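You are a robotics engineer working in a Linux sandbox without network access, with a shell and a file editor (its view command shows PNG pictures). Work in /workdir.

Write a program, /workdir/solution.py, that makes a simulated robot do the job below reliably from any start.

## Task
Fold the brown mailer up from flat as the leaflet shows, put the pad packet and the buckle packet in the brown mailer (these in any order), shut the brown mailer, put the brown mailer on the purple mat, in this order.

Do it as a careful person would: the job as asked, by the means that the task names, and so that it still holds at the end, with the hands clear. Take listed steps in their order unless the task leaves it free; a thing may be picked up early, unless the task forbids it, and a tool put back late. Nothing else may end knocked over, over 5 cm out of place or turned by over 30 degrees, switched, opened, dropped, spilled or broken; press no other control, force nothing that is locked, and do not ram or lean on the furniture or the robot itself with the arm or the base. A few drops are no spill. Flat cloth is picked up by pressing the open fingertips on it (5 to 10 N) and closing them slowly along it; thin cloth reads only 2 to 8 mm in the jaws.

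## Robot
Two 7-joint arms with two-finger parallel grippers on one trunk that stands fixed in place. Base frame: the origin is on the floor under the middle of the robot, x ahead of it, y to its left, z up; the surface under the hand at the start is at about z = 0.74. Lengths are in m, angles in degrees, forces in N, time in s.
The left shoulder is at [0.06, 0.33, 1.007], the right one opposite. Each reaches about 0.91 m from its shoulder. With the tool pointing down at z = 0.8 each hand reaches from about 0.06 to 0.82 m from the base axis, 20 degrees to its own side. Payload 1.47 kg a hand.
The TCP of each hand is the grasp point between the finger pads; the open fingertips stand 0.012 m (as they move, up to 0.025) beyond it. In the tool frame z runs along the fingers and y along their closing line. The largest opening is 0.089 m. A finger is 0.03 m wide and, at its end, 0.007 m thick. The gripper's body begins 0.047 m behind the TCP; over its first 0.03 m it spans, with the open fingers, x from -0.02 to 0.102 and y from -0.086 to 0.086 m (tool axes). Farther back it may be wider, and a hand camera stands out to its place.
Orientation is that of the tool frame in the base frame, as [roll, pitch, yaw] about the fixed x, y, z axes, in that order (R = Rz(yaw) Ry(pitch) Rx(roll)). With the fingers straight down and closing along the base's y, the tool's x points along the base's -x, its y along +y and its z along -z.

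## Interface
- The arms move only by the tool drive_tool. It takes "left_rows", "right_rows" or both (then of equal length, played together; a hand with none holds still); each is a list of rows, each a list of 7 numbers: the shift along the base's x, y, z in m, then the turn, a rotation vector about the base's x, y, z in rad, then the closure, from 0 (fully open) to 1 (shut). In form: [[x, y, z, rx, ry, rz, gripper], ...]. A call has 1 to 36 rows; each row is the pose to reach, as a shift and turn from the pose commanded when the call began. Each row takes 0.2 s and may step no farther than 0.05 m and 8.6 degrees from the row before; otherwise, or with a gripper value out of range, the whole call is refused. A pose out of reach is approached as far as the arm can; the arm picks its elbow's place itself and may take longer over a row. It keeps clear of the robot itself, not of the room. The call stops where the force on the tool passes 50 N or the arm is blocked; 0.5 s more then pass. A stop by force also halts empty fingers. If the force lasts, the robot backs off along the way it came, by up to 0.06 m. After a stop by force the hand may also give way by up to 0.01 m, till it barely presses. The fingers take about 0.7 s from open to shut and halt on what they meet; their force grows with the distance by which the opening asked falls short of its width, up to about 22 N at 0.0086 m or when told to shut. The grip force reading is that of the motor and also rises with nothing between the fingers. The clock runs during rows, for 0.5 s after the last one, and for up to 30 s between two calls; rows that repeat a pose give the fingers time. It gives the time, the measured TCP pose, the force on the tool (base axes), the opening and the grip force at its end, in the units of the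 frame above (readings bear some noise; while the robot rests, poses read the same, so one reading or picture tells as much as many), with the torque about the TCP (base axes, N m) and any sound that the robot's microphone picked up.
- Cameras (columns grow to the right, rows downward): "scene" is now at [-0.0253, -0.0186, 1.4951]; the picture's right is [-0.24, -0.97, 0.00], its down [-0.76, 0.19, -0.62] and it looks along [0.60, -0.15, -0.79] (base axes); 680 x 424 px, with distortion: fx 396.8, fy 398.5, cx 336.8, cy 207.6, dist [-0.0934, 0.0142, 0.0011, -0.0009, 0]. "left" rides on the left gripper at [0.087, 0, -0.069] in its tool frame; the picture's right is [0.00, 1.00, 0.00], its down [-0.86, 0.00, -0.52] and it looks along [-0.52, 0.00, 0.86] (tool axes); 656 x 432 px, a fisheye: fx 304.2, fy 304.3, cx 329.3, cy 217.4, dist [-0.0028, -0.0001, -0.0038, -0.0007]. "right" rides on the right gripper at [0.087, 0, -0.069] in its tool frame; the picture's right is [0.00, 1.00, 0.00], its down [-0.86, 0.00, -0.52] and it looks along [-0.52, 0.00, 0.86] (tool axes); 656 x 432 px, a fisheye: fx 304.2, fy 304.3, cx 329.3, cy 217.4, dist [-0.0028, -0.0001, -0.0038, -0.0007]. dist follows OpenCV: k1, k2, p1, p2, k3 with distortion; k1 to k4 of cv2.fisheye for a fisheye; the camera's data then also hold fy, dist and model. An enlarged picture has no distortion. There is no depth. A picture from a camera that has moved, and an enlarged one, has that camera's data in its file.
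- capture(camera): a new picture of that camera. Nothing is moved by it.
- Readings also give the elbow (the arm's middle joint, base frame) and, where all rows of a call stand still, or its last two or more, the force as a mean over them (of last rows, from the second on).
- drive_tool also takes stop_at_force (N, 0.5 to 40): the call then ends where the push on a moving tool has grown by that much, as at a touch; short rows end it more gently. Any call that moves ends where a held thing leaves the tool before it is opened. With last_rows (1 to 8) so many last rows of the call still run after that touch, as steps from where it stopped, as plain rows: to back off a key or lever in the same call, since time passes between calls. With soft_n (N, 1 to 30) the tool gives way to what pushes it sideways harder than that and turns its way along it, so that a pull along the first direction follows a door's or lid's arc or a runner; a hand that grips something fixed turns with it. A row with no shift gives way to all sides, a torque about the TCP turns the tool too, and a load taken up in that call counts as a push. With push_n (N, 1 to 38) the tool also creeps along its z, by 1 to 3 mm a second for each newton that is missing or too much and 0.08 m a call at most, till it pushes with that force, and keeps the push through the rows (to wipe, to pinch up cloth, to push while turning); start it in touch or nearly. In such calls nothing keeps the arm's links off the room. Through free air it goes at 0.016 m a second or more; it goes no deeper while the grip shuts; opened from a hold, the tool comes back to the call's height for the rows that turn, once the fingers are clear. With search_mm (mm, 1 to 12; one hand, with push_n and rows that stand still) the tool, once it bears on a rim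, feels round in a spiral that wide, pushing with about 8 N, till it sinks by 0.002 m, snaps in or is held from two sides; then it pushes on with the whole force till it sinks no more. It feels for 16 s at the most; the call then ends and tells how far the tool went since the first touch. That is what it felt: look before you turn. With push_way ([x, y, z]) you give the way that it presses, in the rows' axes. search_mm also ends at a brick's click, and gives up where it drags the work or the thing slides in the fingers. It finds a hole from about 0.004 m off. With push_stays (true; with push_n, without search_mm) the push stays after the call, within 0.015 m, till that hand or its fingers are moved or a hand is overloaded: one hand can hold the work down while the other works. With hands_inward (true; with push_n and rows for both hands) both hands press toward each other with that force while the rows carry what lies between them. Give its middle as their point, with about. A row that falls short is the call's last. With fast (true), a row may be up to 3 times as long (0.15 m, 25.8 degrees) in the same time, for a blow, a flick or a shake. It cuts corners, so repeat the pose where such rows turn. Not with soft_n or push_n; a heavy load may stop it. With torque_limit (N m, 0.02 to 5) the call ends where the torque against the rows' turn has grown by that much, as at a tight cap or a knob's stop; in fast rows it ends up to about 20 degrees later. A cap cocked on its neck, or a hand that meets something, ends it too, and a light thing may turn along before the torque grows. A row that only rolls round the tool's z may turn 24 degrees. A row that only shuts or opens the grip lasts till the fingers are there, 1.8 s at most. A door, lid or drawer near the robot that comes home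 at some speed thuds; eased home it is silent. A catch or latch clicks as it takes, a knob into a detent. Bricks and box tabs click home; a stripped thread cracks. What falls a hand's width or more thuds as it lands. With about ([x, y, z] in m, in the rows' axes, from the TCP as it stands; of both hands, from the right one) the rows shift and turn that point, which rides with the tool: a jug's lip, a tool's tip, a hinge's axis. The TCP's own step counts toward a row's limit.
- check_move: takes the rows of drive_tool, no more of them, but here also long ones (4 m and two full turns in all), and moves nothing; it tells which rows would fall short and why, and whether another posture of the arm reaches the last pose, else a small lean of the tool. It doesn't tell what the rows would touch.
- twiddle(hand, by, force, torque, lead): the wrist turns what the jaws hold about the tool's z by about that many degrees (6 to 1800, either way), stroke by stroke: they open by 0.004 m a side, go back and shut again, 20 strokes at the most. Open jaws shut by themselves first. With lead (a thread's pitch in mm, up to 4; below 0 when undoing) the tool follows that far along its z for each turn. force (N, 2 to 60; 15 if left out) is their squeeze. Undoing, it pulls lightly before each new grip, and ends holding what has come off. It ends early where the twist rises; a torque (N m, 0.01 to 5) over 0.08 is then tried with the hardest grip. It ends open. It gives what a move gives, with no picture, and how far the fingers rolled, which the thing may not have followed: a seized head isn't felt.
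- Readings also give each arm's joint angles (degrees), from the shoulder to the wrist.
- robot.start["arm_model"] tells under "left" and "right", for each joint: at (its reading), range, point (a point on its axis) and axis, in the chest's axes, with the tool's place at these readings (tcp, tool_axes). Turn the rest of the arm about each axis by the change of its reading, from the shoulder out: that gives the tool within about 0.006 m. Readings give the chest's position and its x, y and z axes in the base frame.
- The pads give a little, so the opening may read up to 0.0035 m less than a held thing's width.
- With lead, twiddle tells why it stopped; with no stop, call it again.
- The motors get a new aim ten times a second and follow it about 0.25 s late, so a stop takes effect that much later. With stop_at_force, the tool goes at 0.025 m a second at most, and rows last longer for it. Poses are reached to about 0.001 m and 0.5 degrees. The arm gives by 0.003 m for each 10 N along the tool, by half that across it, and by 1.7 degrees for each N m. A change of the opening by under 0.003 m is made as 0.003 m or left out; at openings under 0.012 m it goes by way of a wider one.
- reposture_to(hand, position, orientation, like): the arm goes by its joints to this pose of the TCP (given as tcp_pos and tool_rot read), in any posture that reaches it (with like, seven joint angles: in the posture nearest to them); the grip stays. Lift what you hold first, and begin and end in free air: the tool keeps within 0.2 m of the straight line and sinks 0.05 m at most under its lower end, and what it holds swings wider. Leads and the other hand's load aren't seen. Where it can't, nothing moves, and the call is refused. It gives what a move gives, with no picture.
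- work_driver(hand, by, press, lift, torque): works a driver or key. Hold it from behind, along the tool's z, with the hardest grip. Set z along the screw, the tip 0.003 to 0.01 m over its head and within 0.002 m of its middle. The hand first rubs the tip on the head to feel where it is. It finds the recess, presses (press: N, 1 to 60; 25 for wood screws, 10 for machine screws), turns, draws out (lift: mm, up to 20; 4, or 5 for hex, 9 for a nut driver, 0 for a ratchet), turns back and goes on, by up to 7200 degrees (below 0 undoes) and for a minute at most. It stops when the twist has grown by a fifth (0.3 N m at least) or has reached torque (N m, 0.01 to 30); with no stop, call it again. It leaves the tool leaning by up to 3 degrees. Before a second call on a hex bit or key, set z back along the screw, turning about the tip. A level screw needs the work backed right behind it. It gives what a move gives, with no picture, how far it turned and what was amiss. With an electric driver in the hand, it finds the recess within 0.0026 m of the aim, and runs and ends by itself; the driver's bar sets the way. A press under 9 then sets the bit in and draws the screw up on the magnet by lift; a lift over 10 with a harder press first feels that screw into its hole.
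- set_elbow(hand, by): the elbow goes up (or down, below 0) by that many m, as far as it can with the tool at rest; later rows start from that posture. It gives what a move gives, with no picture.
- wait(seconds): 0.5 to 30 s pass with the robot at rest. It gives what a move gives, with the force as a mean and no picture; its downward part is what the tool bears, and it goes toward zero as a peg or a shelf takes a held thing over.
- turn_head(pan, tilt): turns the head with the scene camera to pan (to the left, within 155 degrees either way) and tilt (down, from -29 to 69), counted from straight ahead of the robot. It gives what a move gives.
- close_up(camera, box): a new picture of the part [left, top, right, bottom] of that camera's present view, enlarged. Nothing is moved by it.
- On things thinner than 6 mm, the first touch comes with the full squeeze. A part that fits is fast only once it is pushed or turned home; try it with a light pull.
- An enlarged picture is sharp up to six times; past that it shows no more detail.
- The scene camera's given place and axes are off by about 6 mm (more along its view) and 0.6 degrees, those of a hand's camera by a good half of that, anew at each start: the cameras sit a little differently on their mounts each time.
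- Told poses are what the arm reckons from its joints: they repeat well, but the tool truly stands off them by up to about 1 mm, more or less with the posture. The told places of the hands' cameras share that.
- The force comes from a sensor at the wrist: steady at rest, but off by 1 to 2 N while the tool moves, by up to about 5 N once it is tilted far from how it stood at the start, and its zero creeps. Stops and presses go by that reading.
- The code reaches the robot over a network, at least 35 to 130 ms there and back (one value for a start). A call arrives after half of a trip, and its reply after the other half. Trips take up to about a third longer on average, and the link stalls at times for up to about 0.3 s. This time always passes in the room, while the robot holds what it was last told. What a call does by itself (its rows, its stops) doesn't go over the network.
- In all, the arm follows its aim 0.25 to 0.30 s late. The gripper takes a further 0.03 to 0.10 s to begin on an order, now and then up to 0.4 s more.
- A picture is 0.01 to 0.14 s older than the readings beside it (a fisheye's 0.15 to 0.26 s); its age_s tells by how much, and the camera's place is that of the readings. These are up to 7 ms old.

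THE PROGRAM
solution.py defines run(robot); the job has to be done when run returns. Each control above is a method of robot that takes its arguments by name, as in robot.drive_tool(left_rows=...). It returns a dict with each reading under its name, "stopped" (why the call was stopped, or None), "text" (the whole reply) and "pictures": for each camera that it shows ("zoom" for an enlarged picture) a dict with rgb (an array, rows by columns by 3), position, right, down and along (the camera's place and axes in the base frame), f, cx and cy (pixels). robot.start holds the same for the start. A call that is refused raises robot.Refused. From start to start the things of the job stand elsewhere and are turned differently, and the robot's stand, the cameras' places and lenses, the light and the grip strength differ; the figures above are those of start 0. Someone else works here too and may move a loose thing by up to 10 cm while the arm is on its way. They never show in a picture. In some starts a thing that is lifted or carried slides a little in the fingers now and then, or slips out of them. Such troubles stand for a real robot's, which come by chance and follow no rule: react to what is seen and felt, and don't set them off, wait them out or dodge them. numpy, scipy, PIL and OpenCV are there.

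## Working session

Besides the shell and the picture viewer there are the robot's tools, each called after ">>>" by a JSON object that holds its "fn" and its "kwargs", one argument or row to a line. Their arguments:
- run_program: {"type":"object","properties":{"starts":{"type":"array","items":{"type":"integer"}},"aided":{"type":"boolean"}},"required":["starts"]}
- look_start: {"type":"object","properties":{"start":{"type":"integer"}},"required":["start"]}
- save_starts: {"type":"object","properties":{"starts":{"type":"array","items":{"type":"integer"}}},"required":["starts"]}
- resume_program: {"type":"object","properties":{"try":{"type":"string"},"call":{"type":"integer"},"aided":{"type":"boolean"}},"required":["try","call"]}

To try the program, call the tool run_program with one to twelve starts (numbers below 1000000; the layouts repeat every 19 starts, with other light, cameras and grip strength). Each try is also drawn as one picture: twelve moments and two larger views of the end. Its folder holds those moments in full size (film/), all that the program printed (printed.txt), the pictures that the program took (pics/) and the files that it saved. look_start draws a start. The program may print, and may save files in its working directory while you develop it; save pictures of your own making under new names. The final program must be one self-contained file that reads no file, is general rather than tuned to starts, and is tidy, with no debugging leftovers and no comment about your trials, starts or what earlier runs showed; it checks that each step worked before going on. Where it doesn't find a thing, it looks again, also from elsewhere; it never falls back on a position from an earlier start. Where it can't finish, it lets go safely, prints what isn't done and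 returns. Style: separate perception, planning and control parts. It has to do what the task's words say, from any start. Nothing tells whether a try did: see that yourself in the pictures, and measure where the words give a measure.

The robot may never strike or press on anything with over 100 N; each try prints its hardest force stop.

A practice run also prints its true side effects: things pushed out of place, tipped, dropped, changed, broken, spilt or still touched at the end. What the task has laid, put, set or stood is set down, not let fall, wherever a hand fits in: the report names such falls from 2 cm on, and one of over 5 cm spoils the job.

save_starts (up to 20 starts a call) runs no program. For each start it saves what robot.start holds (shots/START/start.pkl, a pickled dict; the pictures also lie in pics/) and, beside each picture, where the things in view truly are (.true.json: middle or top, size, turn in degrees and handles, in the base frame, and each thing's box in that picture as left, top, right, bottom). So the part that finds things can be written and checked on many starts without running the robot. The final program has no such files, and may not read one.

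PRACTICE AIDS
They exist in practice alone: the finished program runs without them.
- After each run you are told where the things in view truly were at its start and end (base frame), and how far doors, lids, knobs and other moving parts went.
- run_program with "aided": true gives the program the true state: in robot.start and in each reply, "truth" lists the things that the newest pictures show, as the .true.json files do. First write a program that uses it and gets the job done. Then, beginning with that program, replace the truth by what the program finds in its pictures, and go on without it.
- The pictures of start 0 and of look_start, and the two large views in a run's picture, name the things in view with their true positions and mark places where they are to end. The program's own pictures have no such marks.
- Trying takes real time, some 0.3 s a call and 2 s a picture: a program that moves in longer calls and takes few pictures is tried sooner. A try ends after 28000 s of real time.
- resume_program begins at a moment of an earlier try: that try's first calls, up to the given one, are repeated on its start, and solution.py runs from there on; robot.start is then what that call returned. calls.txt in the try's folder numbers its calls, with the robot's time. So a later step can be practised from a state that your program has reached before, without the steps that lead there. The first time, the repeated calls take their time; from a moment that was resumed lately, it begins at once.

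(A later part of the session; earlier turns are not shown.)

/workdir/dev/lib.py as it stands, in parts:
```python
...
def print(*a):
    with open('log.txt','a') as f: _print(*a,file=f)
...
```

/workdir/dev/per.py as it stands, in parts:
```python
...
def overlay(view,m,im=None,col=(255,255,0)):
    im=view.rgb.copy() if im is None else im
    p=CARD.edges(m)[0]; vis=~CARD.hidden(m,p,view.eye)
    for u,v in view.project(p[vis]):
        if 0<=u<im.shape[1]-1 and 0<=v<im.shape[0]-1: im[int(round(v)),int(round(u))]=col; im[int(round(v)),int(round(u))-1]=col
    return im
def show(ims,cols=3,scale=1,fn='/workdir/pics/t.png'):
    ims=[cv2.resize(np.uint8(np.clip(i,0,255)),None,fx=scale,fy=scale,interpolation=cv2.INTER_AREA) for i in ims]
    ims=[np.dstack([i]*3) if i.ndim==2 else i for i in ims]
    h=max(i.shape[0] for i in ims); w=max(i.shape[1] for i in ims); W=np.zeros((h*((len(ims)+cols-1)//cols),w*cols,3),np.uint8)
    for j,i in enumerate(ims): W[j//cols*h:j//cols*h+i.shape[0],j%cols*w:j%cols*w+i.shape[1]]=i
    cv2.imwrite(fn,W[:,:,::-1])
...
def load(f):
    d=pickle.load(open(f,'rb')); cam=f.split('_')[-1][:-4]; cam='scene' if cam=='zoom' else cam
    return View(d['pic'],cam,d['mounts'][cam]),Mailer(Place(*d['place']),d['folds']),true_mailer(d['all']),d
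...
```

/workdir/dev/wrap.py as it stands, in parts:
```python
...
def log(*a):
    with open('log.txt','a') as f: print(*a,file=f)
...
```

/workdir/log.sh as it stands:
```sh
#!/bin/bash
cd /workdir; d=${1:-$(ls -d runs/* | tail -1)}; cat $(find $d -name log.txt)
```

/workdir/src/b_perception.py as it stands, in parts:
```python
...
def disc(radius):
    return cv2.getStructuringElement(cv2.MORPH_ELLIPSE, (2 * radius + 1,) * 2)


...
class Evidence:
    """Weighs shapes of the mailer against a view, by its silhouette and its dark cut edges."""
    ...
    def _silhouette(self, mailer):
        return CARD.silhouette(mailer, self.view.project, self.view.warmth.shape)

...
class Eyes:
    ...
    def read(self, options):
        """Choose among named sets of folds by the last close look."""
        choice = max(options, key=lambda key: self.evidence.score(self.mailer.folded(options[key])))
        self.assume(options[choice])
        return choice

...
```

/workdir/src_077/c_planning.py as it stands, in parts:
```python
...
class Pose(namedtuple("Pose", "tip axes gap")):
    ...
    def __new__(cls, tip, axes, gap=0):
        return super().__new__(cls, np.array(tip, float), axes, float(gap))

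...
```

```bash
cd /workdir && cat src/e_job.py
```

```text
# ================================================================================================
# The job
# ================================================================================================

class Job:
    """The steps of the job, each checked by eye or by feel and tried again where it failed."""

    def __init__(self, robot):
        self.arms, self.eyes = Arms(robot), Eyes(robot)
        self.route = []
        self.steps = [
            ("look the bench over", self.look_over),
            ("lay the blank out", self.lay_out),
            ("measure the blank", lambda: self.calibrate(self.work_place)),
            ("fold the front wall up", self.fold_front),
            ("fold the back wall up", self.fold_back),
            ("fold the right ears in", lambda: self.fold_ears(RIGHT)),
            ("roll the right wall over", lambda: self.roll_side(RIGHT)),
            ("fold the left ears in", lambda: self.fold_ears(LEFT)),
            ("roll the left wall over", lambda: self.roll_side(LEFT)),
            ("square the walls", self.square_walls),
            ("lock the left wall", lambda: self.lock_side(LEFT)),
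            ("lock the right wall", lambda: self.lock_side(RIGHT)),
            ("put the buckle packet in", lambda: self.pack("buckle")),
            ("put the pad packet in", lambda: self.pack("pad")),
            ("fold the tuck flap", self.fold_tuck),
            ("fold the right wing", lambda: self.fold_wing(RIGHT)),
            ("fold the left wing", lambda: self.fold_wing(LEFT)),
            ("shut the lid", self.shut),
            ("put the mailer on the mat", self.dispatch),
        ]
        self.holds = {}
        self.shapes = dict.fromkeys(HAND, "flat")
        self.mat = self.work_place = self.tray_place = self.pivot = self.sighting = None

    def run(self):
        while self.steps:
            self.attempt(self.steps[0][1])
            self.steps.pop(0)

    def attempt(self, step, tries=7):
        for tries_left in reversed(range(tries)):
            self.arms.frame = self.eyes.mailer.place
            try:
                return step()
            except Hitch as hitch:
                if not tries_left:
                    raise GiveUp(hitch) from hitch
                self.withdraw()

    def withdraw(self, fully=False):
        """Take the hands out of the way. A wall that would spring open stays pinched."""
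        arms = self.arms
        for side in HAND:
            if side not in self.holds:
                arms.retreat(side)
        self.let_go(*[side for side, hold in reversed(self.holds.items())
                      if fully or hold is not WALL_PINCH or not arms.on_wall(side)])

    # --- Looking --------------------------------------------------------------------------------

    def find(self, what, finder):
        found = self.eyes.search(finder)
        if found is None:
            raise Hitch(f"the {what} is not in sight")
        return found

    def locate(self):
        """Look at the mailer and take its frame for the moves to come."""
        self.eyes.inspect()
        if not self.eyes.track():
            self.withdraw()
            self.arms.frame = self.find("mailer", self.eyes.find_mailer)
            raise Hitch("the mailer is not where it was")
        self.arms.frame = self.eyes.mailer.place

    def shift_to(self, place):
        """Take the frame in which the mailer will stand once the hands have moved it."""
        self.arms.frame, self.eyes.mailer = place, Mailer(place, self.eyes.mailer.folds)

    def fold(self, name):
        return self.eyes.mailer.folds.get(name, 0)

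    # --- Holding --------------------------------------------------------------------------------

    def hold_down(self, spot, force, posture=None):
        """Press the card on the table with the left hand."""
        arms = self.arms
        if self.holds.get(LEFT) is spot:
            return
        arms.repose(LEFT, spot.moved(-70, -10, 130), posture)
        self.locate()
        arms.follow(LEFT, [spot.moved(z=80)])
        arms.press(LEFT, spot, force)
        self.holds[LEFT] = spot
        self.eyes.assume({"floor": 0})

    def hold_wall(self, side):
        """Pinch a finished side wall."""
        arms = self.arms
        if self.holds.get(side) is WALL_GRIP:
            return
        self.let_go(*HAND)
        above = WALL_GRIP.but(gap=30).backed(75)
        arms.repose(side, above.moved(80, 0, 20).on(side), WIDE_POSTURE)
        self.locate()
        arms.follow(side, on_side(side, [above, above.backed(-25)]))
        arms.probe({side: [WALL_GRIP.but(gap=30).on(side)]})
        arms.follow(side, on_side(side, [WALL_GRIP.but(gap=gap) for gap in (14, 0, 0, 0)]))
        self.holds[side] = WALL_GRIP
        if not arms.on_wall(side):
            raise Hitch("the wall is not between the fingers")
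        self.settle(side, 4)

    def centre_tray(self, tolerance):
        """Leave the finished tray at its place, with the hands off it."""
        if not self.eyes.mailer.place.near(self.tray_place, tolerance, 8):
            self.let_go(*HAND)
            self.hold_wall(RIGHT)
        self.let_go(*HAND)

    def settle(self, side, depth):
        """Bear down on a pinched wall, after drawing the tray to its place if it has strayed."""
        arms, grip = self.arms, self.holds[side].on(side)
        if -side not in self.holds and not arms.frame.near(self.tray_place, 10, 3.5):
            self.shift_to(self.tray_place)
            arms.follow(side, [grip], step=6, swing=2)
        arms.follow(side, [grip.moved(z=-depth)])

    def let_go(self, *sides):
        """Take holding hands off the mailer and out of the way."""
        arms = self.arms
        for side in filter(self.holds.get, sides):
            spot = self.holds.pop(side)
            if spot is WALL_GRIP or spot is WALL_PINCH:
                eased = arms.aimed(side).but(*arms.relaxed(side).tip)
                opened = eased.but(gap=30 if spot is WALL_GRIP else 84)
                arms.follow(side, [eased, opened, opened, opened.backed(85)])
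            else:
                arms.lift(side, 85)
            arms.follow(side, [arms.aimed(side).but(x=170 * side, z=120).moved(y=-15)])
            arms.stand_aside(side)
            if spot is WALL_PINCH:
                self.read_side(side)

    # --- Laying the blank out -------------------------------------------------------------------

    def look_over(self):
        self.arms.clear_view(*HAND)
        self.eyes.face_bench()
        self.choose_places()
        self.calibrate(self.work_place)
        self.arms.clear_view(*HAND)
        self.choose_places()

    def choose_places(self):
        self.mat = self.find("mat", Plan.mat)
        depth, front = self.eyes.plan.free_depth(-200, 160), self.eyes.plan.corners[0, 1]
        self.work_place, self.tray_place = work_place(self.mat, depth, front), tray_place(depth)
        self.pivot = turning_point(self.work_place, depth, front)

    def calibrate(self, place):
        """Show the blank to all the cameras, from over a place."""
        arms, eyes = self.arms, self.eyes
        self.find("blank", eyes.find_mailer)
        arms.frame, views = place, []
        first, last = CALIBRATION_POSES
        for side in HAND:
            arms.repose(side, first.on(side), WIDE_POSTURE)
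        for path in ([first], [Pose((first.tip + last.tip) / 2, aim(155)), last]):
            arms.move({side: on_side(side, path + path[-1:] * 2) for side in HAND},
                      swing=16, fast=True)
            views += [eyes.view(camera) for camera in HAND.values()]
        arms.stand_aside(*HAND)
        if not eyes.calibrate(views):
            raise Hitch("the cameras do not agree on the blank")

    def lay_out(self):
        """Slide the blank to the work place, after taking any packet out of its way."""
        arms, eyes = self.arms, self.eyes
        earlier = None
        for tolerance in (12, 20, 20, 20, 25, 30):
            arms.clear_view(*HAND)
            start = self.find("blank", eyes.find_mailer)
            self.route = drag_route(start, self.pivot, self.work_place)
            for name, centre in eyes.plan.packets().items():
                if clearance(centre, self.route) < 45:
                    self.attempt(lambda: self.park(name, self.pick(name)))
            if start.near(self.work_place, tolerance, 4):
                return
            arms.frame, paths = BENCH, drag_stroke(start, self.pivot, self.work_place)
            for side, path in paths.items():
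                arms.repose(side, path[0].moved(z=70))
            arms.move({side: path[:1] * 2 for side, path in paths.items()})
            if eyes.is_unmoved() or (earlier and earlier.near(start, 5, 2)):
                arms.move(paths, step=3)
            earlier = start
        raise Hitch("the blank does not slide")

    def tow(self, place):
        """Draw the mailer to a place by its front wall, unless it is there."""
        arms = self.arms
        self.let_go(*HAND)
        self.locate()
        if arms.frame.near(place, 11, 6):
            return
        over = FRONT_PINCH.but(z=75, gap=50)
        come = [over.moved(90, -15, 45), over.moved(y=-6)]
        arms.follow(RIGHT, come)
        arms.probe({RIGHT: [FRONT_PINCH.but(gap=50).moved(y=-4)]})
        arms.follow(RIGHT, [FRONT_PINCH.but(gap=gap) for gap in (25, 10, 0, 0, 0)])
        self.shift_to(place)
        arms.follow(RIGHT, [FRONT_PINCH], step=6, swing=2)
        arms.follow(RIGHT, [FRONT_PINCH.but(gap=gap) for gap in (10, 30, 50)] + come[::-1])
        arms.stand_aside(RIGHT)
        self.locate()

    # --- Folding the tray -----------------------------------------------------------------------

    def read_wall(self, name):
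        """The front or back wall's angle, read a second time once the mailer has been tracked."""
        eyes, shapes = self.eyes, wall_shapes(name)
        eyes.inspect()
        eyes.read(shapes)
        eyes.track()
        self.arms.frame = eyes.mailer.place
        return eyes.read(shapes)

    def fold_front(self):
        arms = self.arms
        if not self.eyes.mailer.place.near(self.work_place, 32, 6):
            self.lay_out()
        arms.frame = self.eyes.mailer.place
        self.hold_down(FRONT_HOLD, 25)
        if self.fold("front") < 10:
            self.locate()
            arms.repose(RIGHT, FRONT_PEEL.hover().moved(x=90))
            arms.crack(RIGHT, FRONT_PEEL)
            arms.follow(RIGHT, [FRONT_PEEL.hover(z).moved(y=-3) for z in (14, 100)])
            arms.stand_aside(RIGHT)
            self.eyes.assume({"front": 12})
        self.locate()
        arms.repose(RIGHT, FRONT_PEEL.hover().moved(x=90))
        arms.crease(RIGHT, *front_crease(), seconds=4)
        arms.stand_aside(RIGHT)
        self.let_go(*HAND)
        if self.read_wall("front") < 70:
            raise Hitch("the front wall does not stand")

    def fold_back(self):
        arms, eyes = self.arms, self.eyes
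        angle = self.read_wall("back")
        if angle >= 0 and not arms.frame.near(self.work_place, 35, 8):
            self.tow(self.work_place)
        if angle < 25:
            self.hold_down(BACK_HOLD, 20, WIDE_POSTURE)
            self.locate()
            arms.repose(RIGHT, BACK_PEEL.hover().moved(x=60, y=-40))
            arms.crack(RIGHT, BACK_PEEL)
            arms.raise_flap(RIGHT, BACK_PEEL, 95)
            arms.follow(RIGHT, back_release())
            if self.read_wall("back") < 25:
                raise Hitch("the back wall did not come up")
            arms.lift(LEFT, 90)
            arms.follow(LEFT, [FLAP_HOLD.moved(z=90)])
            arms.press(LEFT, FLAP_HOLD, 25)
            self.holds[LEFT] = FLAP_HOLD
        else:
            self.hold_down(FLAP_HOLD, 25)
            arms.repose(RIGHT, Pose((220, 60, 190), aim(0)))
        arms.crease(RIGHT, *back_crease(min(self.fold("back") - 3, 70)), seconds=4)
        arms.stand_aside(RIGHT)
        self.let_go(*HAND)
        if self.read_wall("back") < 82:
            raise Hitch("the back wall does not stand")
        eyes.read_fold("front", 60, 100, 2)

    def hold_for(self, side):
        """Steady the tray while the hand of a side builds that side."""
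        if -side in self.holds:
            return
        if self.shapes[-side] == "rolled":
            self.hold_wall(-side)
        elif side == RIGHT:
            self.tow(self.tray_place._replace(x=self.work_place.x))
            self.hold_down(FLOOR_HOLD, 18, WIDE_POSTURE)
        else:
            self.roll_side(RIGHT)

    def fold_ears(self, side):
        arms, eyes = self.arms, self.eyes
        ears = {1: f"{HAND[side]} back ear", -1: f"{HAND[side]} front ear"}
        self.hold_for(side)
        self.locate()
        for way, name in ears.items():
            if self.fold(name) < 75:
                come, bend, leave = ear_crease(side, way)
                arms.crease(side, come + bend, leave, seconds=3.5)
        if self.shapes[-side] != "rolled":
            arms.follow(side, back_nudge(side, 84))
        arms.stand_aside(side)
        eyes.assume(dict.fromkeys(ears.values(), 92))
        eyes.inspect()
        eyes.read_fold("back", 64, 100, 2)
        eyes.read_fold("front", 64, 100, 2)
        if min([eyes.read_fold(name, -40, 120, 4) for name in ears.values()]) < 75:
            raise Hitch("an ear does not stay folded")

    def read_side(self, side):
        self.eyes.inspect()
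        self.shapes[side] = self.eyes.read({name: roll_folds(side, name) for name in ROLL_SHAPES})
        return self.shapes[side]

    def roll_side(self, side):
        """Roll a side wall over its ears and keep it pinched."""
        arms, peel = self.arms, SIDE_PEEL[side]
        if side in self.holds:
            return
        shape = self.read_side(side)
        self.hold_for(side)
        self.locate()
        if shape in ("flat", "cracked", "sagging"):
            arms.follow(side, [peel.hover()])
            arms.tare(side)
            if shape == "flat":
                arms.crack(side, peel)
            arms.raise_flap(side, peel, 100)
            arms.crease(side, *roll_over(side), seconds=2)
        if shape == "rolled":
            arms.follow(side, [WALL_PINCH.but(z=z, gap=30).on(side) for z in (110, 24)])
            arms.follow(side, [WALL_PINCH.on(side)] * 4)
        else:
            arms.follow(side, roll_gather(side))
            arms.follow(side, roll_home(side))
        self.holds[side] = WALL_PINCH
        if not arms.on_wall(side):
            raise Hitch("the side wall did not close")
        self.eyes.assume(roll_folds(side, "rolled"))
        if self.holds[-side] is FLOOR_HOLD:
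            self.let_go(-side)
        self.settle(side, 6)

    def square_walls(self):
        """Push the front and back walls upright, so that their ears sink under the crests."""
        arms, eyes = self.arms, self.eyes
        self.hold_for(LEFT)
        self.let_go(LEFT)
        self.locate()
        for good_enough in (84, 78):
            arms.follow(LEFT, back_nudge(LEFT, 97) + front_nudge(LEFT, 97))
            arms.stand_aside(LEFT)
            eyes.inspect()
            if min(eyes.read_fold(name, 70, 100, 2) for name in ("back", "front")) >= good_enough:
                return
        raise Hitch("the walls lean outward")

    def lock_side(self, side):
        """Draw the liner's tab into the floor by sliding the pinch down, then press it home."""
        arms = self.arms
        self.roll_side(side)
        for _ in range(9):
            arms.follow(side, [arms.aimed(side).moved(*arms.force(side)[:2] / 2, -2.5)] * 4)
            if arms.heard("click"):
                break
        else:
            arms.wait(6)
        self.let_go(side)
        if self.shapes[side] == "rolled":
            self.locate()
            arms.follow(side, [CREST_PRESS.moved(z=50).on(side)])
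            arms.press(side, CREST_PRESS.on(side), 20)
            self.holds[side] = CREST_PRESS
            arms.wait(2)
            self.let_go(side)
            self.eyes.assume({"front": 90, "back": 90})
        if self.read_side(side) != "rolled":
            raise Hitch("the side wall did not lock")

    # --- Handling the packets -------------------------------------------------------------------

    def obstacles(self, name=None, place=None):
        """Points of the tall things and of the low things, with a packet's close neighbour."""
        plan = self.eyes.plan
        low = [CARD.edges(self.eyes.mailer)[0]]
        tall = np.r_[low[0], plan.leaflet_points[::23] + 90 * Z]
        for other, centre in plan.packets().items():
            if place and other != name and np.linalg.norm(centre - place.origin) < 130:
                neighbour = self.eyes.find_packet(plan, other) or Place(*centre[:2], place.yaw)
                low.append(footprint(other, neighbour))
        return tall, np.concatenate(low)

    def confirm(self, name, rough):
        """A packet's place by the hand camera. Under glare, two sightings by the head will do."""
        place, clarity = fit_packet(self.eyes.view("left"), name, rough)
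        if clarity > CLEAR_EDGES and abs(wrap(place.yaw - rough.yaw, 180)) < 20:
            return place
        earlier, self.sighting = self.sighting, rough.origin
        if earlier is None or np.linalg.norm(earlier - rough.origin) > 5:
            raise Hitch(f"the {name} packet is not where it was")
        return rough

    def pick(self, name):
        """Take a packet in the left hand and lift it off the table. Gives the grasp."""
        arms, eyes = self.arms, self.eyes
        arms.frame = BENCH
        arms.clear_view(LEFT)
        rough = self.find(f"{name} packet", lambda plan: eyes.find_packet(plan, name))
        grasp = choose_grasp(name, rough, self.obstacles(name, rough))
        gap = grasp.opening
        arms.repose(LEFT, grasp.pose(rough.x, rough.y).moved(z=90))
        arms.follow(LEFT, [grasp.pose(rough.x, rough.y).moved(z=35).but(gap=gap)] * 2)
        place = self.confirm(name, rough)
        grasp = grasp._replace(camera=grasp.camera + wrap(place.yaw - grasp.camera, 90))
        spot = grasp.pose(place.x, place.y).but(gap=gap)
        arms.follow(LEFT, [spot.moved(z=22)])
        arms.probe({LEFT: [spot]})
        held = spot.but(gap=grasp.width - 10)
        arms.follow(LEFT, [held.moved(z=z) for z in (0, 0, 0, 0, 8, CARRYING_HEIGHT)], holding=True)
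        if abs(arms.gap(LEFT) - grasp.width) > 5:
            raise Hitch(f"the {name} packet is not in the fingers")
        return grasp

    def set_down(self, pose):
        """Lower the held packet to a pose and let go. Tells whether it got far enough down."""
        arms, start = self.arms, self.arms.aimed(LEFT)
        arms.follow(LEFT, [pose.but(gap=start.gap)], step=5, holding=True, stop_at_force=5)
        if arms.aimed(LEFT).tip[2] > pose.tip[2] + 28:
            arms.follow(LEFT, [start], holding=True)
            return False
        opened = arms.aimed(LEFT).but(gap=arms.gap(LEFT) + 8)
        arms.follow(LEFT, [opened] * 4 + [opened.backed(20), opened.backed(85)])
        return True

    def park(self, name, grasp):
        """Put a held packet down out of the blank's way."""
        arms, plan = self.arms, self.eyes.plan
        others = [centre for other, centre in plan.packets().items() if other != name]
        spots = free_spots(arms.aimed(LEFT).tip, others, self.route, plan.corners)
        x, y = parking_spot(name, grasp, spots, self.obstacles())
        arms.follow(LEFT, [arms.aimed(LEFT).but(x, y)], step=25, holding=True)
        self.set_down(grasp.pose(x, y))

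    def is_packed(self, name):
        self.arms.clear_view(LEFT)
        self.locate()
        return self.eyes.evidence.holds(self.eyes.mailer, name)

    def make_room(self, name):
        """Draw the tray away from a packet that lies close beside it. Tells whether it had to."""
        centre = self.eyes.survey().packets().get(name)
        place = None if centre is None else place_clear_of(centre, self.tray_place)
        if place:
            self.hold_wall(RIGHT)
            self.arms.follow(RIGHT, [WALL_GRIP])
            self.shift_to(place)
            self.arms.follow(RIGHT, [WALL_GRIP], step=6, swing=2)
            self.let_go(RIGHT)
        return bool(place)

    def pack(self, name):
        arms = self.arms
        self.centre_tray(35)
        if self.is_packed(name):
            return
        displaced = self.make_room(name)
        grasp = self.pick(name)
        if displaced or not grasp.enters(name):
            self.park(name, grasp)
            raise Hitch(f"the {name} packet has to be taken in another way")
        self.locate()
        start = arms.aimed(LEFT)
        path, berth = into_tray(name, start, grasp)
        path = [start] + [pose.but(gap=start.gap) for pose in path]
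        arms.follow(LEFT, path, step=25, holding=True)
        if self.set_down(berth):
            arms.follow(LEFT, [arms.aimed(LEFT).but(-170, LANE_Y, 120)])
        else:
            arms.follow(LEFT, path[::-1], step=25, holding=True)
            self.set_down(start.moved(z=-CARRYING_HEIGHT))
        if not self.is_packed(name):
            raise Hitch(f"the {name} packet is not in the mailer")

    # --- Shutting and carrying ------------------------------------------------------------------

    def fold_tuck(self):
        arms = self.arms
        self.hold_wall(LEFT)
        self.locate()
        come, bend, leave = tuck_crease(self.fold("tuck"))
        arms.repose(RIGHT, come[0].moved(x=30), TUCK_POSTURE)
        arms.follow(RIGHT, come)
        arms.crease(RIGHT, bend, leave, seconds=4)
        arms.stand_aside(RIGHT)
        self.eyes.inspect()
        if self.eyes.read_fold("tuck", 0, 100, 4) < 55:
            raise Hitch("the tuck flap does not stay folded")

    def fold_wing(self, side):
        arms = self.arms
        self.hold_wall(-side)
        self.locate()
        come, bend, leave = wing_crease(side)
        arms.repose(side, come[0], WING_POSTURE)
        arms.crease(side, come + bend, leave, seconds=4)
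        arms.stand_aside(side)
        self.eyes.inspect()
        if self.eyes.read_fold(f"{HAND[side]} wing", 0, 120, 4) < 78:
            raise Hitch("the wing does not stay folded")

    def shut(self):
        arms = self.arms
        if self.fold("lid") < 84:
            self.lower_lid()
        felt = self.fold("lid")
        self.locate()
        arms.follow(RIGHT, [SIDE_LOOK.moved(40, 0, 60)] + [SIDE_LOOK] * 3)
        seen = self.eyes.read_lid("right", at_most=max(felt, 81))
        arms.stand_aside(RIGHT)
        if seen < 84:
            raise Hitch("the lid is not shut")

    def lower_lid(self):
        arms, eyes = self.arms, self.eyes
        self.tray_place = self.tray_place._replace(y=min(self.tray_place.y, SHUTTING_Y))
        self.centre_tray(14)
        come, steer, enter, press, leave = lid_shutting()
        arms.repose(RIGHT, CREST_HOLD.moved(80, -10, 60))
        self.locate()
        arms.follow(RIGHT, [CREST_HOLD.moved(*shift) for shift in (
            (30, -10, 50), (5, 0, 12), (0, 0, 3), (0, 0, 0), (0, 0, -3), (0, -1, -6))])
        self.holds[RIGHT] = CREST_HOLD
        arms.repose(LEFT, come[0])
        arms.follow(LEFT, come)
        arms.tare(LEFT)
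        arms.follow(LEFT, steer, step=10)
        arms.follow(LEFT, enter, step=2.5)
        folds = {"lid": 35, "tuck": 72}
        if arms.force(LEFT)[2] < 13:
            arms.follow(LEFT, press)
            arms.wait(3)
            folds = {"lid": 90 if arms.force(LEFT)[2] < 11 else 81, "tuck": 88}
        arms.follow(LEFT, [arms.aimed(LEFT).moved(z=10)] + leave)
        arms.stand_aside(LEFT)
        self.let_go(*HAND)
        eyes.assume(folds)

    def dispatch(self):
        arms, eyes = self.arms, self.eyes
        arms.clear_view(RIGHT)
        self.mat = eyes.search(Plan.mat) or self.mat
        self.locate()
        goal = spot_on_mat(self.mat)
        start_lean, end_lean = carrying_lean(eyes.mailer.place), carrying_lean(goal)
        for side, pose in clamp(-40, start_lean, 60).items():
            arms.repose(side, pose, LEANING_POSTURE if side == LEFT else None)
        self.locate()
        start = arms.frame

        def both(pairs):
            arms.move({side: [pair[side] for pair in pairs] for side in HAND}, step=20)

        arms.probe({side: [pose] for side, pose in clamp(-12, start_lean).items()})
        arms.tare(RIGHT)
        both([clamp(squeeze, start_lean) for squeeze in (-2, 4.5, 4.5)])
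        if arms.force(RIGHT)[0] < 3:
            raise Hitch("the hands do not bear on the mailer")
        both([clamp(4.5, start_lean, lift) for lift in (3, 8, 14)])
        arms.frame = BENCH
        both([{side: pose.out_of(Place(*(1 - s) * np.array(start) + s * np.array(goal)))
               for side, pose in clamp(4.5, start_lean + s * (end_lean - start_lean), 14).items()}
              for s in np.linspace(0, 1, 13)[1:]])
        self.shift_to(goal)
        both([clamp(squeeze, end_lean, lift) for squeeze, lift in (
            (4.5, 8), (4.5, 4), (4.5, 1), (4.5, 1), (0, 1), (-4, 1), (-14, 1), (-25, 100))])
        arms.clear_view(*HAND)
        self.locate()
        if not arms.frame.near(eyes.survey().mat() or self.mat, 30, 10):
            raise Hitch("the mailer is not on the mat")


def run(robot):
    job = Job(robot)
    try:
        job.run()
    except Exception as trouble:  # whatever the trouble, the hands must let go
        print(f"Stopped: {trouble}. Not done: {', '.join(what for what, _ in job.steps)}.")
        try:
            job.withdraw(fully=True)
        except (Hitch, robot.Refused) as trouble:
            print(f"The hands could not be taken clear: {trouble}.")
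```

```bash
cd /workdir && cat dev/per.py; cat dev/wrap.py; cat sum.sh; cat mv.sh
```

```text
import pickle,json,glob,time,sys
for f in ('a_geometry','b_perception'): exec(open(f'/workdir/src/{f}.py').read())
np.set_printoptions(precision=1,suppress=True,linewidth=200)
def tplace(t):
    p=to_bench(t.get('centre',t.get('top'))); return Place(p[0],p[1],wrap(t['yaw']+90))
def pd(a,b,per=360): return 'None' if a is None else '(%.1f %.1f %.1f)'%(a.x-b.x,a.y-b.y,wrap(a.yaw-b.yaw,per))
def overlay(view,m,im=None,col=(255,255,0)):
    im=view.rgb.copy() if im is None else im
    p=CARD.edges(m)[0]; vis=~CARD.hidden(m,p,view.eye)
    for u,v in view.project(p[vis]):
        if 0<=u<im.shape[1]-1 and 0<=v<im.shape[0]-1: im[int(round(v)),int(round(u))]=col; im[int(round(v)),int(round(u))-1]=col
    return im
def show(ims,cols=3,scale=1,fn='/workdir/pics/t.png'):
    ims=[cv2.resize(np.uint8(np.clip(i,0,255)),None,fx=scale,fy=scale,interpolation=cv2.INTER_AREA) for i in ims]
    ims=[np.dstack([i]*3) if i.ndim==2 else i for i in ims]
    h=max(i.shape[0] for i in ims); w=max(i.shape[1] for i in ims); W=np.zeros((h*((len(ims)+cols-1)//cols),w*cols,3),np.uint8)
    for j,i in enumerate(ims): W[j//cols*h:j//cols*h+i.shape[0],j%cols*w:j%cols*w+i.shape[1]]=i
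    cv2.imwrite(fn,W[:,:,::-1])
def shot(k):
    s=pickle.load(open(f'/workdir/shots/{k}/start.pkl','rb')); T={}
    for f in glob.glob(f'/workdir/shots/{k}/pics/*.true.json'): T.update({t['name']:t for t in json.load(open(f))['things']})
    return s,T
_w=open('/workdir/dev/wrap.py').read(); exec(_w[_w.index('TN={'):_w.index('class Spy')])
def load(f):
    d=pickle.load(open(f,'rb')); cam=f.split('_')[-1][:-4]; cam='scene' if cam=='zoom' else cam
    return View(d['pic'],cam,d['mounts'][cam]),Mailer(Place(*d['place']),d['folds']),true_mailer(d['all']),d
def loadpng(f):
    p=json.load(open(f[:-4]+'.json')); p['rgb']=cv2.imread(f)[:,:,::-1].copy(); cam=f.split('_')[-1][:-4]
    return View(p,'scene' if cam=='zoom' else cam,np.zeros(6))


# ---------------- dev wrapper ----------------
import pickle as _pk, time as _t, traceback as _tb, sys as _sys
CFG=dict(stop=None,verbose=1,resume=None,tries=4,truth=False,hook=None)
def log(*a):
    with open('log.txt','a') as f: print(*a,file=f)
TN={'front wall':'front','back wall':'back','lid':'lid','tuck flap':'tuck'}
for _w in ('left','right'):
    TN.update({f'{_w} outer wall':f'{_w} wall',f'{_w} wall top':f'{_w} crest',f'{_w} inner wall':f'{_w} liner',f'{_w} lid wing':f'{_w} wing',f'{_w} front ear':f'{_w} front ear',f'{_w} back ear':f'{_w} back ear'})
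def short(n): return ''.join(w[0] for w in n.split()).upper()+('g' if 'wing' in n else '') if ' ' in n else n[:4]
def v3(v): return ','.join('%.1f'%a for a in v)
def tplace(t):
    p=to_bench(t.get('centre',t.get('top'))); return Place(p[0],p[1],wrap(t['yaw']+90))
def true_mailer(T):
    if 'brown mailer' not in T: return None
    c=tplace(T['brown mailer']); folds={v:T['brown mailer '+k]['now'] for k,v in TN.items() if 'brown mailer '+k in T}
    ax=[T['brown mailer '+k]['axis'] for k in ('front wall','back wall','left outer wall','right outer wall','lid','tuck flap') if 'brown mailer '+k in T]
    yaw=c.yaw+np.mean([0]+[wrap(azimuth(a)-c.yaw,90) for a in ax])
    piv={'front wall':(0,-51.5,0),'back wall':(0,51.5,0),'left outer wall':(-88.2,0,0),'right outer wall':(88.2,0,0)}
    o=np.mean([c.origin]+[to_bench(T['brown mailer '+k]['pivot'])-turn(Z,yaw)@v for k,v in piv.items() if 'brown mailer '+k in T],0)
    return Mailer(Place(o[0],o[1],yaw),folds)
class Spy:
    def __init__(s,r): s.r=r; s.n=0; s.start=r.start; s.Refused=r.Refused; s.T={t['name']:t for t in r.start.get('truth') or []}; s.all=dict(s.T); s.seen={}; s.time=0; s.job=None
    def __getattr__(s,name):
        def f(**k):
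            r=getattr(s.r,name)(**k); s.n+=1; s.time=r.get('time',s.time)
            if r.get('truth'): s.T={t['name']:t for t in r['truth']}; s.all.update(s.T)
            ex=[l[:170] for l in r['text'].split('\n') if not l.startswith(('left_','right_','chest','head','truth','time','right j','left j','stops so'))]
            if name in('drive_tool','reposture_to','wait'):
                o=''; m=true_mailer(s.T)
                if m:
                    ch={n:a for n,a in m.folds.items() if abs(a-s.seen.get(n,0))>1.5}; s.seen.update(ch)
                    o=' '.join('%s=%.0f'%(short(n),a) for n,a in ch.items())
                    if not m.place.near(s.seen.get('P',BENCH),1.5,.7): s.seen['P']=m.place; o+=' box '+v3(m.place)
                    if s.T['brown mailer']['tilt']>1: o+=' tilt %d'%s.T['brown mailer']['tilt']
                for n in ('pad packet','buckle packet','purple mat'):
                    if n in s.T and not tplace(s.T[n]).near(s.seen.get(n,BENCH),2,3): s.seen[n]=tplace(s.T[n]); o+=' %s %s z%.0f t%s'%(n[:3],v3(s.seen[n]),to_bench(s.T[n].get('centre',s.T[n].get('top')))[2],s.T[n].get('tilt'))
                hs=[h for h in HAND.values() if h+'_rows' in k or k.get('hand')==h]
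                fr=_sys._getframe(1); names=[]
                while fr:
                    if fr.f_code.co_name not in('move','follow','<lambda>','run','attempt','f','<module>','both'): names.append(fr.f_code.co_name)
                    if fr.f_code.co_name=='attempt': break
                    fr=fr.f_back
                with open('moves.txt','a') as fo: print('#%d'%s.n,'<'.join(names[:2]),' '.join('%s %s g%.1f F%s J%s'%(h[0],v3(s.job.arms.frame.inward(to_bench(r[h+'_tcp_pos'])+fingertip_length(r[h+'_finger_gap']*1000)*(BENCH_AXES.T@Rotation.from_euler('xyz',r[h+'_tool_rot'],degrees=True).as_matrix()[:,2]))),r[h+'_finger_gap']*1000,v3(np.array(r[h+'_ft_force'])@BENCH_AXES),','.join('%.0f'%a for a in r[h+'_joint angles'])) for h in hs),'|',o,file=fo)
                if ex and not (names[0]=='lift' and 'left the tool' in ex[0]): log('  #%d'%s.n,names[:2],ex)
            return r
        return f
def run(robot):
    spy=Spy(robot); job=Job(spy); spy.job=job; E=job.eyes; t0=_t.time()
    def dump(tag,**k): _pk.dump(dict(place=tuple(E.mailer.place),folds=E.mailer.folds,mounts=E.mounts,T=spy.T,all=spy.all,step=job.steps[0][0],**k),open('%03d_%s.pkl'%(spy.n,tag),'wb'))
    def after(name,fn):
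        old=getattr(E,name)
        def f(*a,**k): r=old(*a,**k); fn(r,*a); return r
        setattr(E,name,f)
    def err(tag):
        m=true_mailer(spy.T); p=E.mailer.place
        log('  #%d %s'%(spy.n,tag),'err '+v3((p.x-m.place.x,p.y-m.place.y,wrap(p.yaw-m.place.yaw))) if m else v3(p))
    after('view',lambda v,*a:dump(v.camera,pic=v.picture)); after('zoom',lambda v,*a:dump('zoom',pic=v.picture))
    after('find_mailer',lambda r,*a:err('find %s'%(r and v3(r)))); after('calibrate',lambda r,*a:err('calib %s'%r))
    after('read_lid',lambda r,*a:log('  #%d lid'%spy.n,r,true_mailer(spy.all) and true_mailer(spy.all).folds['lid']))
    oldtrack=E.track
    def track(*a):
        r=oldtrack(*a); err(('track' if r else 'TRACK FAIL')+' %.3f'%E.evidence.misfit(E.mailer)); return r
    E.track=track
    oldread=E.read
    def read(options,*a):
        c=oldread(options,*a); m=true_mailer(spy.all)
        log('  #%d read'%spy.n,c,{short(n):round(m.folds.get(n,999)) for n in options[c] if n!='floor'} if m else list(options[c])[0])
        if CFG['truth']:
            c=min(options,key=lambda k:sum(abs(a-m.folds.get(n,a))*(.1 if 'ear' in n else 1) for n,a in options[k].items())+1e-3*(k!=c)); E.assume(options[c])
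        return c
    E.read=read
    oldfm=fit_mailer
    def fitm(v,*a,**k):
        r=oldfm(v,*a,**k)
        if len(v)>1: log('  #%d seen %.2f'%(spy.n,r[1]))
        return r
    globals()['fit_mailer']=fitm
    oldfit=fit_packet
    def fitp(view,name,*a,**k):
        p,c=oldfit(view,name,*a,**k); t=spy.T.get(name+' packet'); t=t and tplace(t)
        log('  #%d packet %s %s %.2f'%(spy.n,name,view.camera,c),'err '+v3((p.x-t.x,p.y-t.y,wrap(p.yaw-t.yaw,180))) if t else v3(p)); return p,c
    globals()['fit_packet']=fitp
    oldinit=Hitch.__init__
    def hinit(s,*a): oldinit(s,*a); log('  #%d HITCH'%spy.n,*a)
    Hitch.__init__=hinit
    try:
        if CFG['resume']:
            R=CFG['resume']; E.mailer=Mailer(Place(*R['place']),R['folds']); E.mounts={k:np.array(v) for k,v in R['mounts'].items()}; job.route=E.mailer.place.outward(BLANK_CENTRE)[None]
            job.arms.frame=E.mailer.place; job.arms.aims={s:Pose(a,np.array(b),g) for s,(a,b,g) in R['aims'].items()}
            job.holds={k:globals()[v] for k,v in R.get('holds',[R['holder']] if R.get('holder') else [])}; job.steps=job.steps[[w for w,_ in job.steps].index(R['what']):]; E.survey(); job.shapes=R.get('shapes',job.shapes); job.tray_place=Place(*R.get('tray',(0,456,0))); job.work_place=Place(*R.get('work',R['place'])); job.mat=E.plan.mat()
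        if CFG['hook']: CFG['hook'](job,spy)
        while job.steps:
            what,step=job.steps[0]
            with open('states.txt','a') as f: print(repr(dict(n=spy.n,what=what,shapes=job.shapes,work=[float(v) for v in job.work_place or (0,456,0)],tray=[float(v) for v in job.tray_place or (0,456,0)],place=[float(v) for v in E.mailer.place],folds={k:float(v) for k,v in E.mailer.folds.items()},mounts={k:v.tolist() for k,v in E.mounts.items()},aims={s:(p.tip.tolist(),p.axes.tolist(),p.gap) for s,p in job.arms.aims.items()},holds=[(sd,[k for k,v in globals().items() if v is h][0]) for sd,h in job.holds.items()])),file=f)
            if what==CFG['stop']: break
            log('#%d t=%.0f real=%.0f %s'%(spy.n,spy.time,_t.time()-t0,what))
            job.attempt(step,CFG['tries']); job.steps.pop(0)
        log('#%d t=%.0f real=%.0f END'%(spy.n,spy.time,_t.time()-t0))
    except GiveUp as e: log('GIVEUP',e)
    except Exception: log(' | '.join(l.strip()[-110:] for l in _tb.format_exc().split('\n')[3:] if l.strip().startswith('File') or not l.startswith(' ')))
#!/bin/bash
for d in /workdir/runs/$1_*; do echo "== $(basename $d)"; ./log.sh $d | awk '/^#/{s=$0;next} /HITCH|FAIL|GIVEUP|File|out of reach|thud|stopped/{if(s!=""){print s;s=""}; print} END{print s}' | cut -c1-${2:-210}; done
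#!/bin/bash
# mv.sh run from to [noJ]
awk -v a=$2 -v b=$3 '{n=substr($1,2)+0} n>=a&&n<=b' /workdir/runs/$1/moves.txt | if [ -n "$4" ]; then cat; else sed 's/ J[-0-9,]*//g'; fi | cut -c1-260
```

```bash
cd /workdir && ls runs | tail -14; grep -n "FAIL" runs/078_start133/log.txt | head; grep -n "FAIL" runs/078_start142/log.txt | head -3; ls runs/078_start133 | head -80 | tr '\n' ' '; ls dev
```

```text
077_start140
077_start141
078_start133
078_start142
078_start143
078_start144
078_start145
078_start146
078_start147
078_start148
078_start149
078_start150
078_start151
078_start152
34:  #150 TRACK FAIL 0.176 err -1.2,-1.1,0.2
41:  #164 TRACK FAIL 0.158 err -1.0,-0.9,0.2
48:  #178 TRACK FAIL 0.171 err -0.4,-1.0,0.2
55:  #192 TRACK FAIL 0.164 err -1.6,-1.0,0.2
62:  #206 TRACK FAIL 0.168 err -0.4,-0.9,0.2
69:  #220 TRACK FAIL 0.161 err -0.8,-0.8,-0.2
76:  #234 TRACK FAIL 0.167 err -0.5,-0.7,-0.2
18:  #85 TRACK FAIL 0.267 err 0.7,-10.0,-4.9
23:  #107 TRACK FAIL 0.158 err -0.4,0.7,0.1
26:  #114 TRACK FAIL 0.158 err -0.4,0.7,0.1
004_scene.pkl 005_scene.pkl 009_left.pkl 010_right.pkl 013_left.pkl 014_right.pkl 019_zoom.pkl 022_scene.pkl 023_scene.pkl 024_scene.pkl 025_zoom.pkl 026_zoom.pkl 029_left.pkl 038_scene.pkl 039_zoom.pkl 040_zoom.pkl 043_left.pkl 053_scene.pkl 065_scene.pkl 066_scene.pkl 067_zoom.pkl 068_zoom.pkl 071_left.pkl 081_scene.pkl 092_scene.pkl 093_scene.pkl 097_left.pkl 098_right.pkl 101_left.pkl 102_right.pkl 107_zoom.pkl 109_zoom.pkl 115_zoom.pkl 129_zoom.pkl 141_zoom.pkl 142_zoom.pkl 144_zoom.pkl 150_zoom.pkl 155_scene.pkl 156_zoom.pkl 158_zoom.pkl 164_zoom.pkl 169_scene.pkl 170_zoom.pkl 172_zoom.pkl 178_zoom.pkl 183_scene.pkl 184_zoom.pkl 186_zoom.pkl 192_zoom.pkl 197_scene.pkl 198_zoom.pkl 200_zoom.pkl 206_zoom.pkl 211_scene.pkl 212_zoom.pkl 214_zoom.pkl 220_zoom.pkl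 225_scene.pkl 226_zoom.pkl 228_zoom.pkl 234_zoom.pkl 239_scene.pkl calls.txt film film.png log.txt moves.txt pics printed.txt solution.py states.txt bp.sh
bp2.sh
col.py
col2.py
cr.py
e1.py
e2.py
e3.py
e4.py
e5.py
e6.py
e7.py
fk.py
hook_peel.py
inside.py
kin.py
kin2.py
lib.py
lidst.py
mk
model.py
over.py
per.py
pk3.py
pk4.py
r.py
rp.py
st.py
wrap.py
```

```bash
cd /workdir && cat > /tmp/a.py <<'EOF'
exec(open('/workdir/dev/per.py').read())
ims=[]
for f in ('runs/078_start133/150_zoom.pkl','runs/078_start142/107_zoom.pkl'):
    v,m,t,d=load(f); e=Evidence(v,m)
    inside=e._silhouette(m); around=(cv2.dilate(inside,disc(45))>inside)&(v.rgb.max(-1)>70)
    table=around&(v.warmth<=np.median(v.warmth[around]))
    w=v.warmth-np.median(v.warmth[table])
    light=np.log(v.rgb.astype(np.float32).mean(-1)+4); l=light-np.median(light[table])
    print(np.percentile(w[table],(1,50,99)),np.percentile(l[table],(1,50,99)))
    b=v.rgb.copy(); b[e.bare&(inside>0)]=(255,0,0)
    ims+=[overlay(v,m),b,np.clip((w+.1)*600,0,255)]
show(ims,3,.9)
EOF
python3 /tmp/a.py
```

```text
[-0.2  0.   0.1] [-0.8  0.   0.2]
[-0.  0.  0.] [-0.2  0.   0.2]
```

View /workdir/pics/t.png

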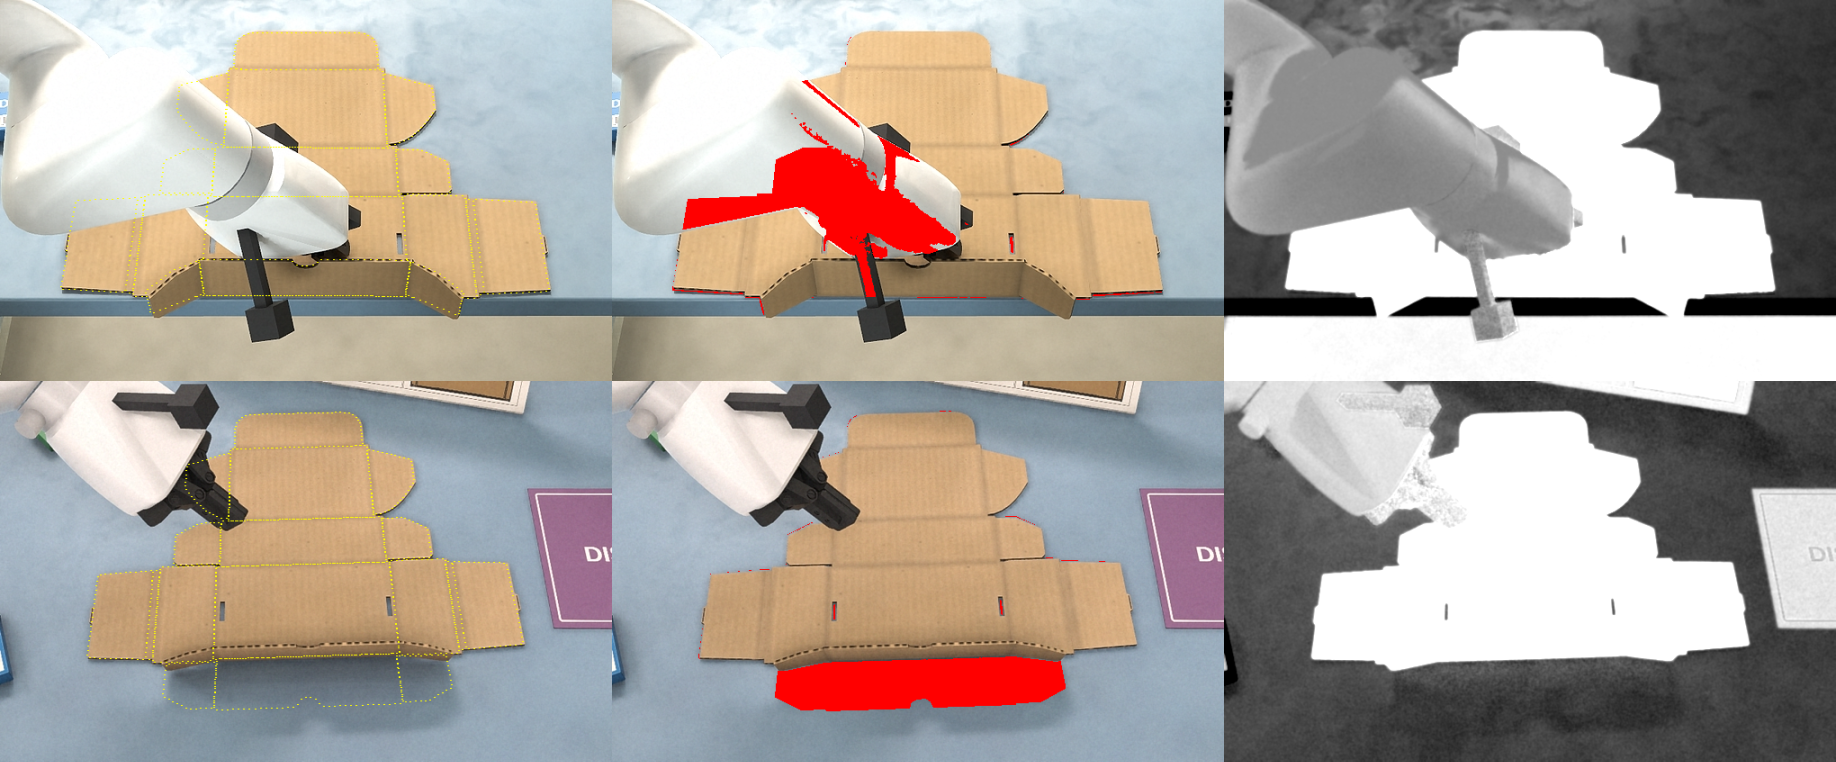

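```bash
cd /workdir && cat > /tmp/a.py <<'EOF'
exec(open('/workdir/dev/per.py').read())
np.set_printoptions(precision=2)
for d in sorted(glob.glob('runs/07[458]_*')):
    fs=sorted(glob.glob(d+'/*_zoom.pkl'))[::4]; R=[]
    for f in fs:
        v,m,t,dd=load(f)
        e=Evidence.__new__(Evidence); e.view=v
        inside=e._silhouette(m)
        if inside.sum()<15000 or inside[0].any() or inside[:,0].any() or inside[:,-1].any(): continue
        around=(cv2.dilate(inside,disc(45))>inside)&(v.rgb.max(-1)>70)
        table=around&(v.warmth<=np.median(v.warmth[around]))
        w=v.warmth-np.median(v.warmth[table])
        core=cv2.erode(inside,disc(5))>0
        ring=around&~(cv2.dilate(inside,disc(5))>0)
        n=(w[ring]<.15).sum()
        R.append([np.median(v.warmth[table]),np.median(w[core]),(w[ring]<.1).sum()/n,(w[ring]<.07).sum()/n,(w[core]<.15).mean(),(w[core]<.1).mean(),(w[core]<.2).mean()])
    R=np.array(R)
    print(d[5:],len(R),'table %.2f card %.2f'%tuple(np.median(R[:,:2],0)),'kept',R[:,2:4].min(0),np.median(R[:,2:4],0),'false',R[:,4:].max(0))
EOF
python3 /tmp/a.py
```

```text
074_start103 15 table -0.32 card 0.75 kept [0.98 0.97] [1.   0.99] false [0.13 0.12 0.13]
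074_start105 14 table -0.24 card 0.69 kept [0.99 0.97] [1.   0.99] false [0.1  0.09 0.13]
074_start106 13 table -0.27 card 0.70 kept [1.   0.91] [1.   0.97] false [0.16 0.15 0.16]
074_start107 13 table -0.32 card 0.72 kept [0.99 0.97] [0.99 0.99] false [0.09 0.08 0.09]
074_start108 12 table -0.29 card 0.73 kept [0.98 0.95] [1.   0.99] false [0.14 0.14 0.14]
074_start109 14 table -0.27 card 0.74 kept [1.   0.99] [1.   0.99] false [0.09 0.08 0.1 ]
074_start110 15 table -0.28 card 0.76 kept [0.97 0.9 ] [1.   0.98] false [0.09 0.09 0.1 ]
074_start111 13 table -0.22 card 0.76 kept [0.93 0.84] [0.98 0.9 ] false [0.1  0.09 0.11]
074_start113 13 table -0.31 card 0.73 kept [0.92 0.79] [0.97 0.89] false [0.11 0.1  0.11]
074_start88 14 table -0.18 card 0.62 kept [0.94 0.75] [0.97 0.84] false [0.16 0.15 0.2 ]
074_start91 14 table -0.28 card 0.71 kept [0.99 0.93] [1.   0.98] false [0.14 0.14 0.14]
074_start93 13 table -0.23 card 0.71 kept [0.99 0.96] [1.   0.99] false [0.14 0.13 0.14]
075_start112 14 table -0.41 card 0.74 kept [1.   0.99] [1. 1.] false [0.1  0.09 0.11]
075_start114 12 table -0.25 card 0.70 kept [0.98 0.94] [1.   0.99] false [0.1  0.09 0.1 ]
075_start115 14 table -0.22 card 0.70 kept [0.95 0.72] [0.99 0.84] false [0.1 0.1 0.1]
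075_start116 12 table -0.21 card 0.71 kept [0.99 0.92] [0.99 0.98] false [0.07 0.07 0.08]
075_start117 14 table -0.18 card 0.76 kept [0.89 0.85] [0.98 0.92] false [0.17 0.17 0.17]
075_start118 14 table -0.15 card 0.72 kept [0.99 0.92] [1.   0.98] false [0.1  0.09 0.11]
075_start119 12 table -0.16 card 0.70 kept [0.99 0.94] [1.   0.99] false [0.05 0.05 0.06]
075_start120 14 table -0.25 card 0.76 kept [1.   0.99] [1. 1.] false [0.16 0.16 0.17]
075_start121 12 table -0.25 card 0.72 kept [0.96 0.82] [0.99 0.92] false [0.01 0.01 0.02]
075_start122 12 table -0.20 card 0.75 kept [0.99 0.93] [1.   0.98] false [0.09 0.09 0.1 ]
075_start123 14 table -0.29 card 0.70 kept [0.8  0.62] [0.98 0.87] false [0.1  0.06 0.14]
075_start129 16 table -0.23 card 0.72 kept [0.99 0.98] [1.   0.99] false [0.18 0.17 0.19]
078_start133 8 table -0.14 card 0.63 kept [0.75 0.67] [0.8  0.74] false [0.17 0.   0.22]
078_start142 3 table -0.20 card 0.69 kept [0.99 0.97] [1.   0.98] false [0.15 0.15 0.15]
078_start143 15 table -0.32 card 0.78 kept [0.98 0.95] [1.   0.99] false [0.09 0.09 0.1 ]
078_start144 13 table -0.26 card 0.74 kept [1.   0.93] [1.   0.99] false [0.08 0.08 0.09]
078_start145 14 table -0.14 card 0.70 kept [0.98 0.91] [0.99 0.94] false [0.1  0.09 0.12]
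078_start146 15 table -0.15 card 0.75 kept [0.99 0.95] [1.   0.99] false [0.17 0.16 0.17]
078_start147 15 table -0.34 card 0.76 kept [0.98 0.84] [1.   0.97] false [0.16 0.16 0.17]
078_start148 12 table -0.31 card 0.73 kept [0.95 0.78] [0.99 0.93] false [0.06 0.06 0.06]
078_start149 12 table -0.28 card 0.78 kept [1.   0.93] [1.   0.98] false [0.06 0.05 0.06]
078_start150 15 table -0.21 card 0.75 kept [0.98 0.97] [1.   0.99] false [0.1 0.1 0.1]
078_start151 14 table -0.24 card 0.72 kept [0.99 0.98] [1. 1.] false [0.1  0.1  0.11]
078_start152 12 table -0.38 card 0.68 kept [0.75 0.66] [0.9  0.82] false [0.06 0.05 0.06]
```

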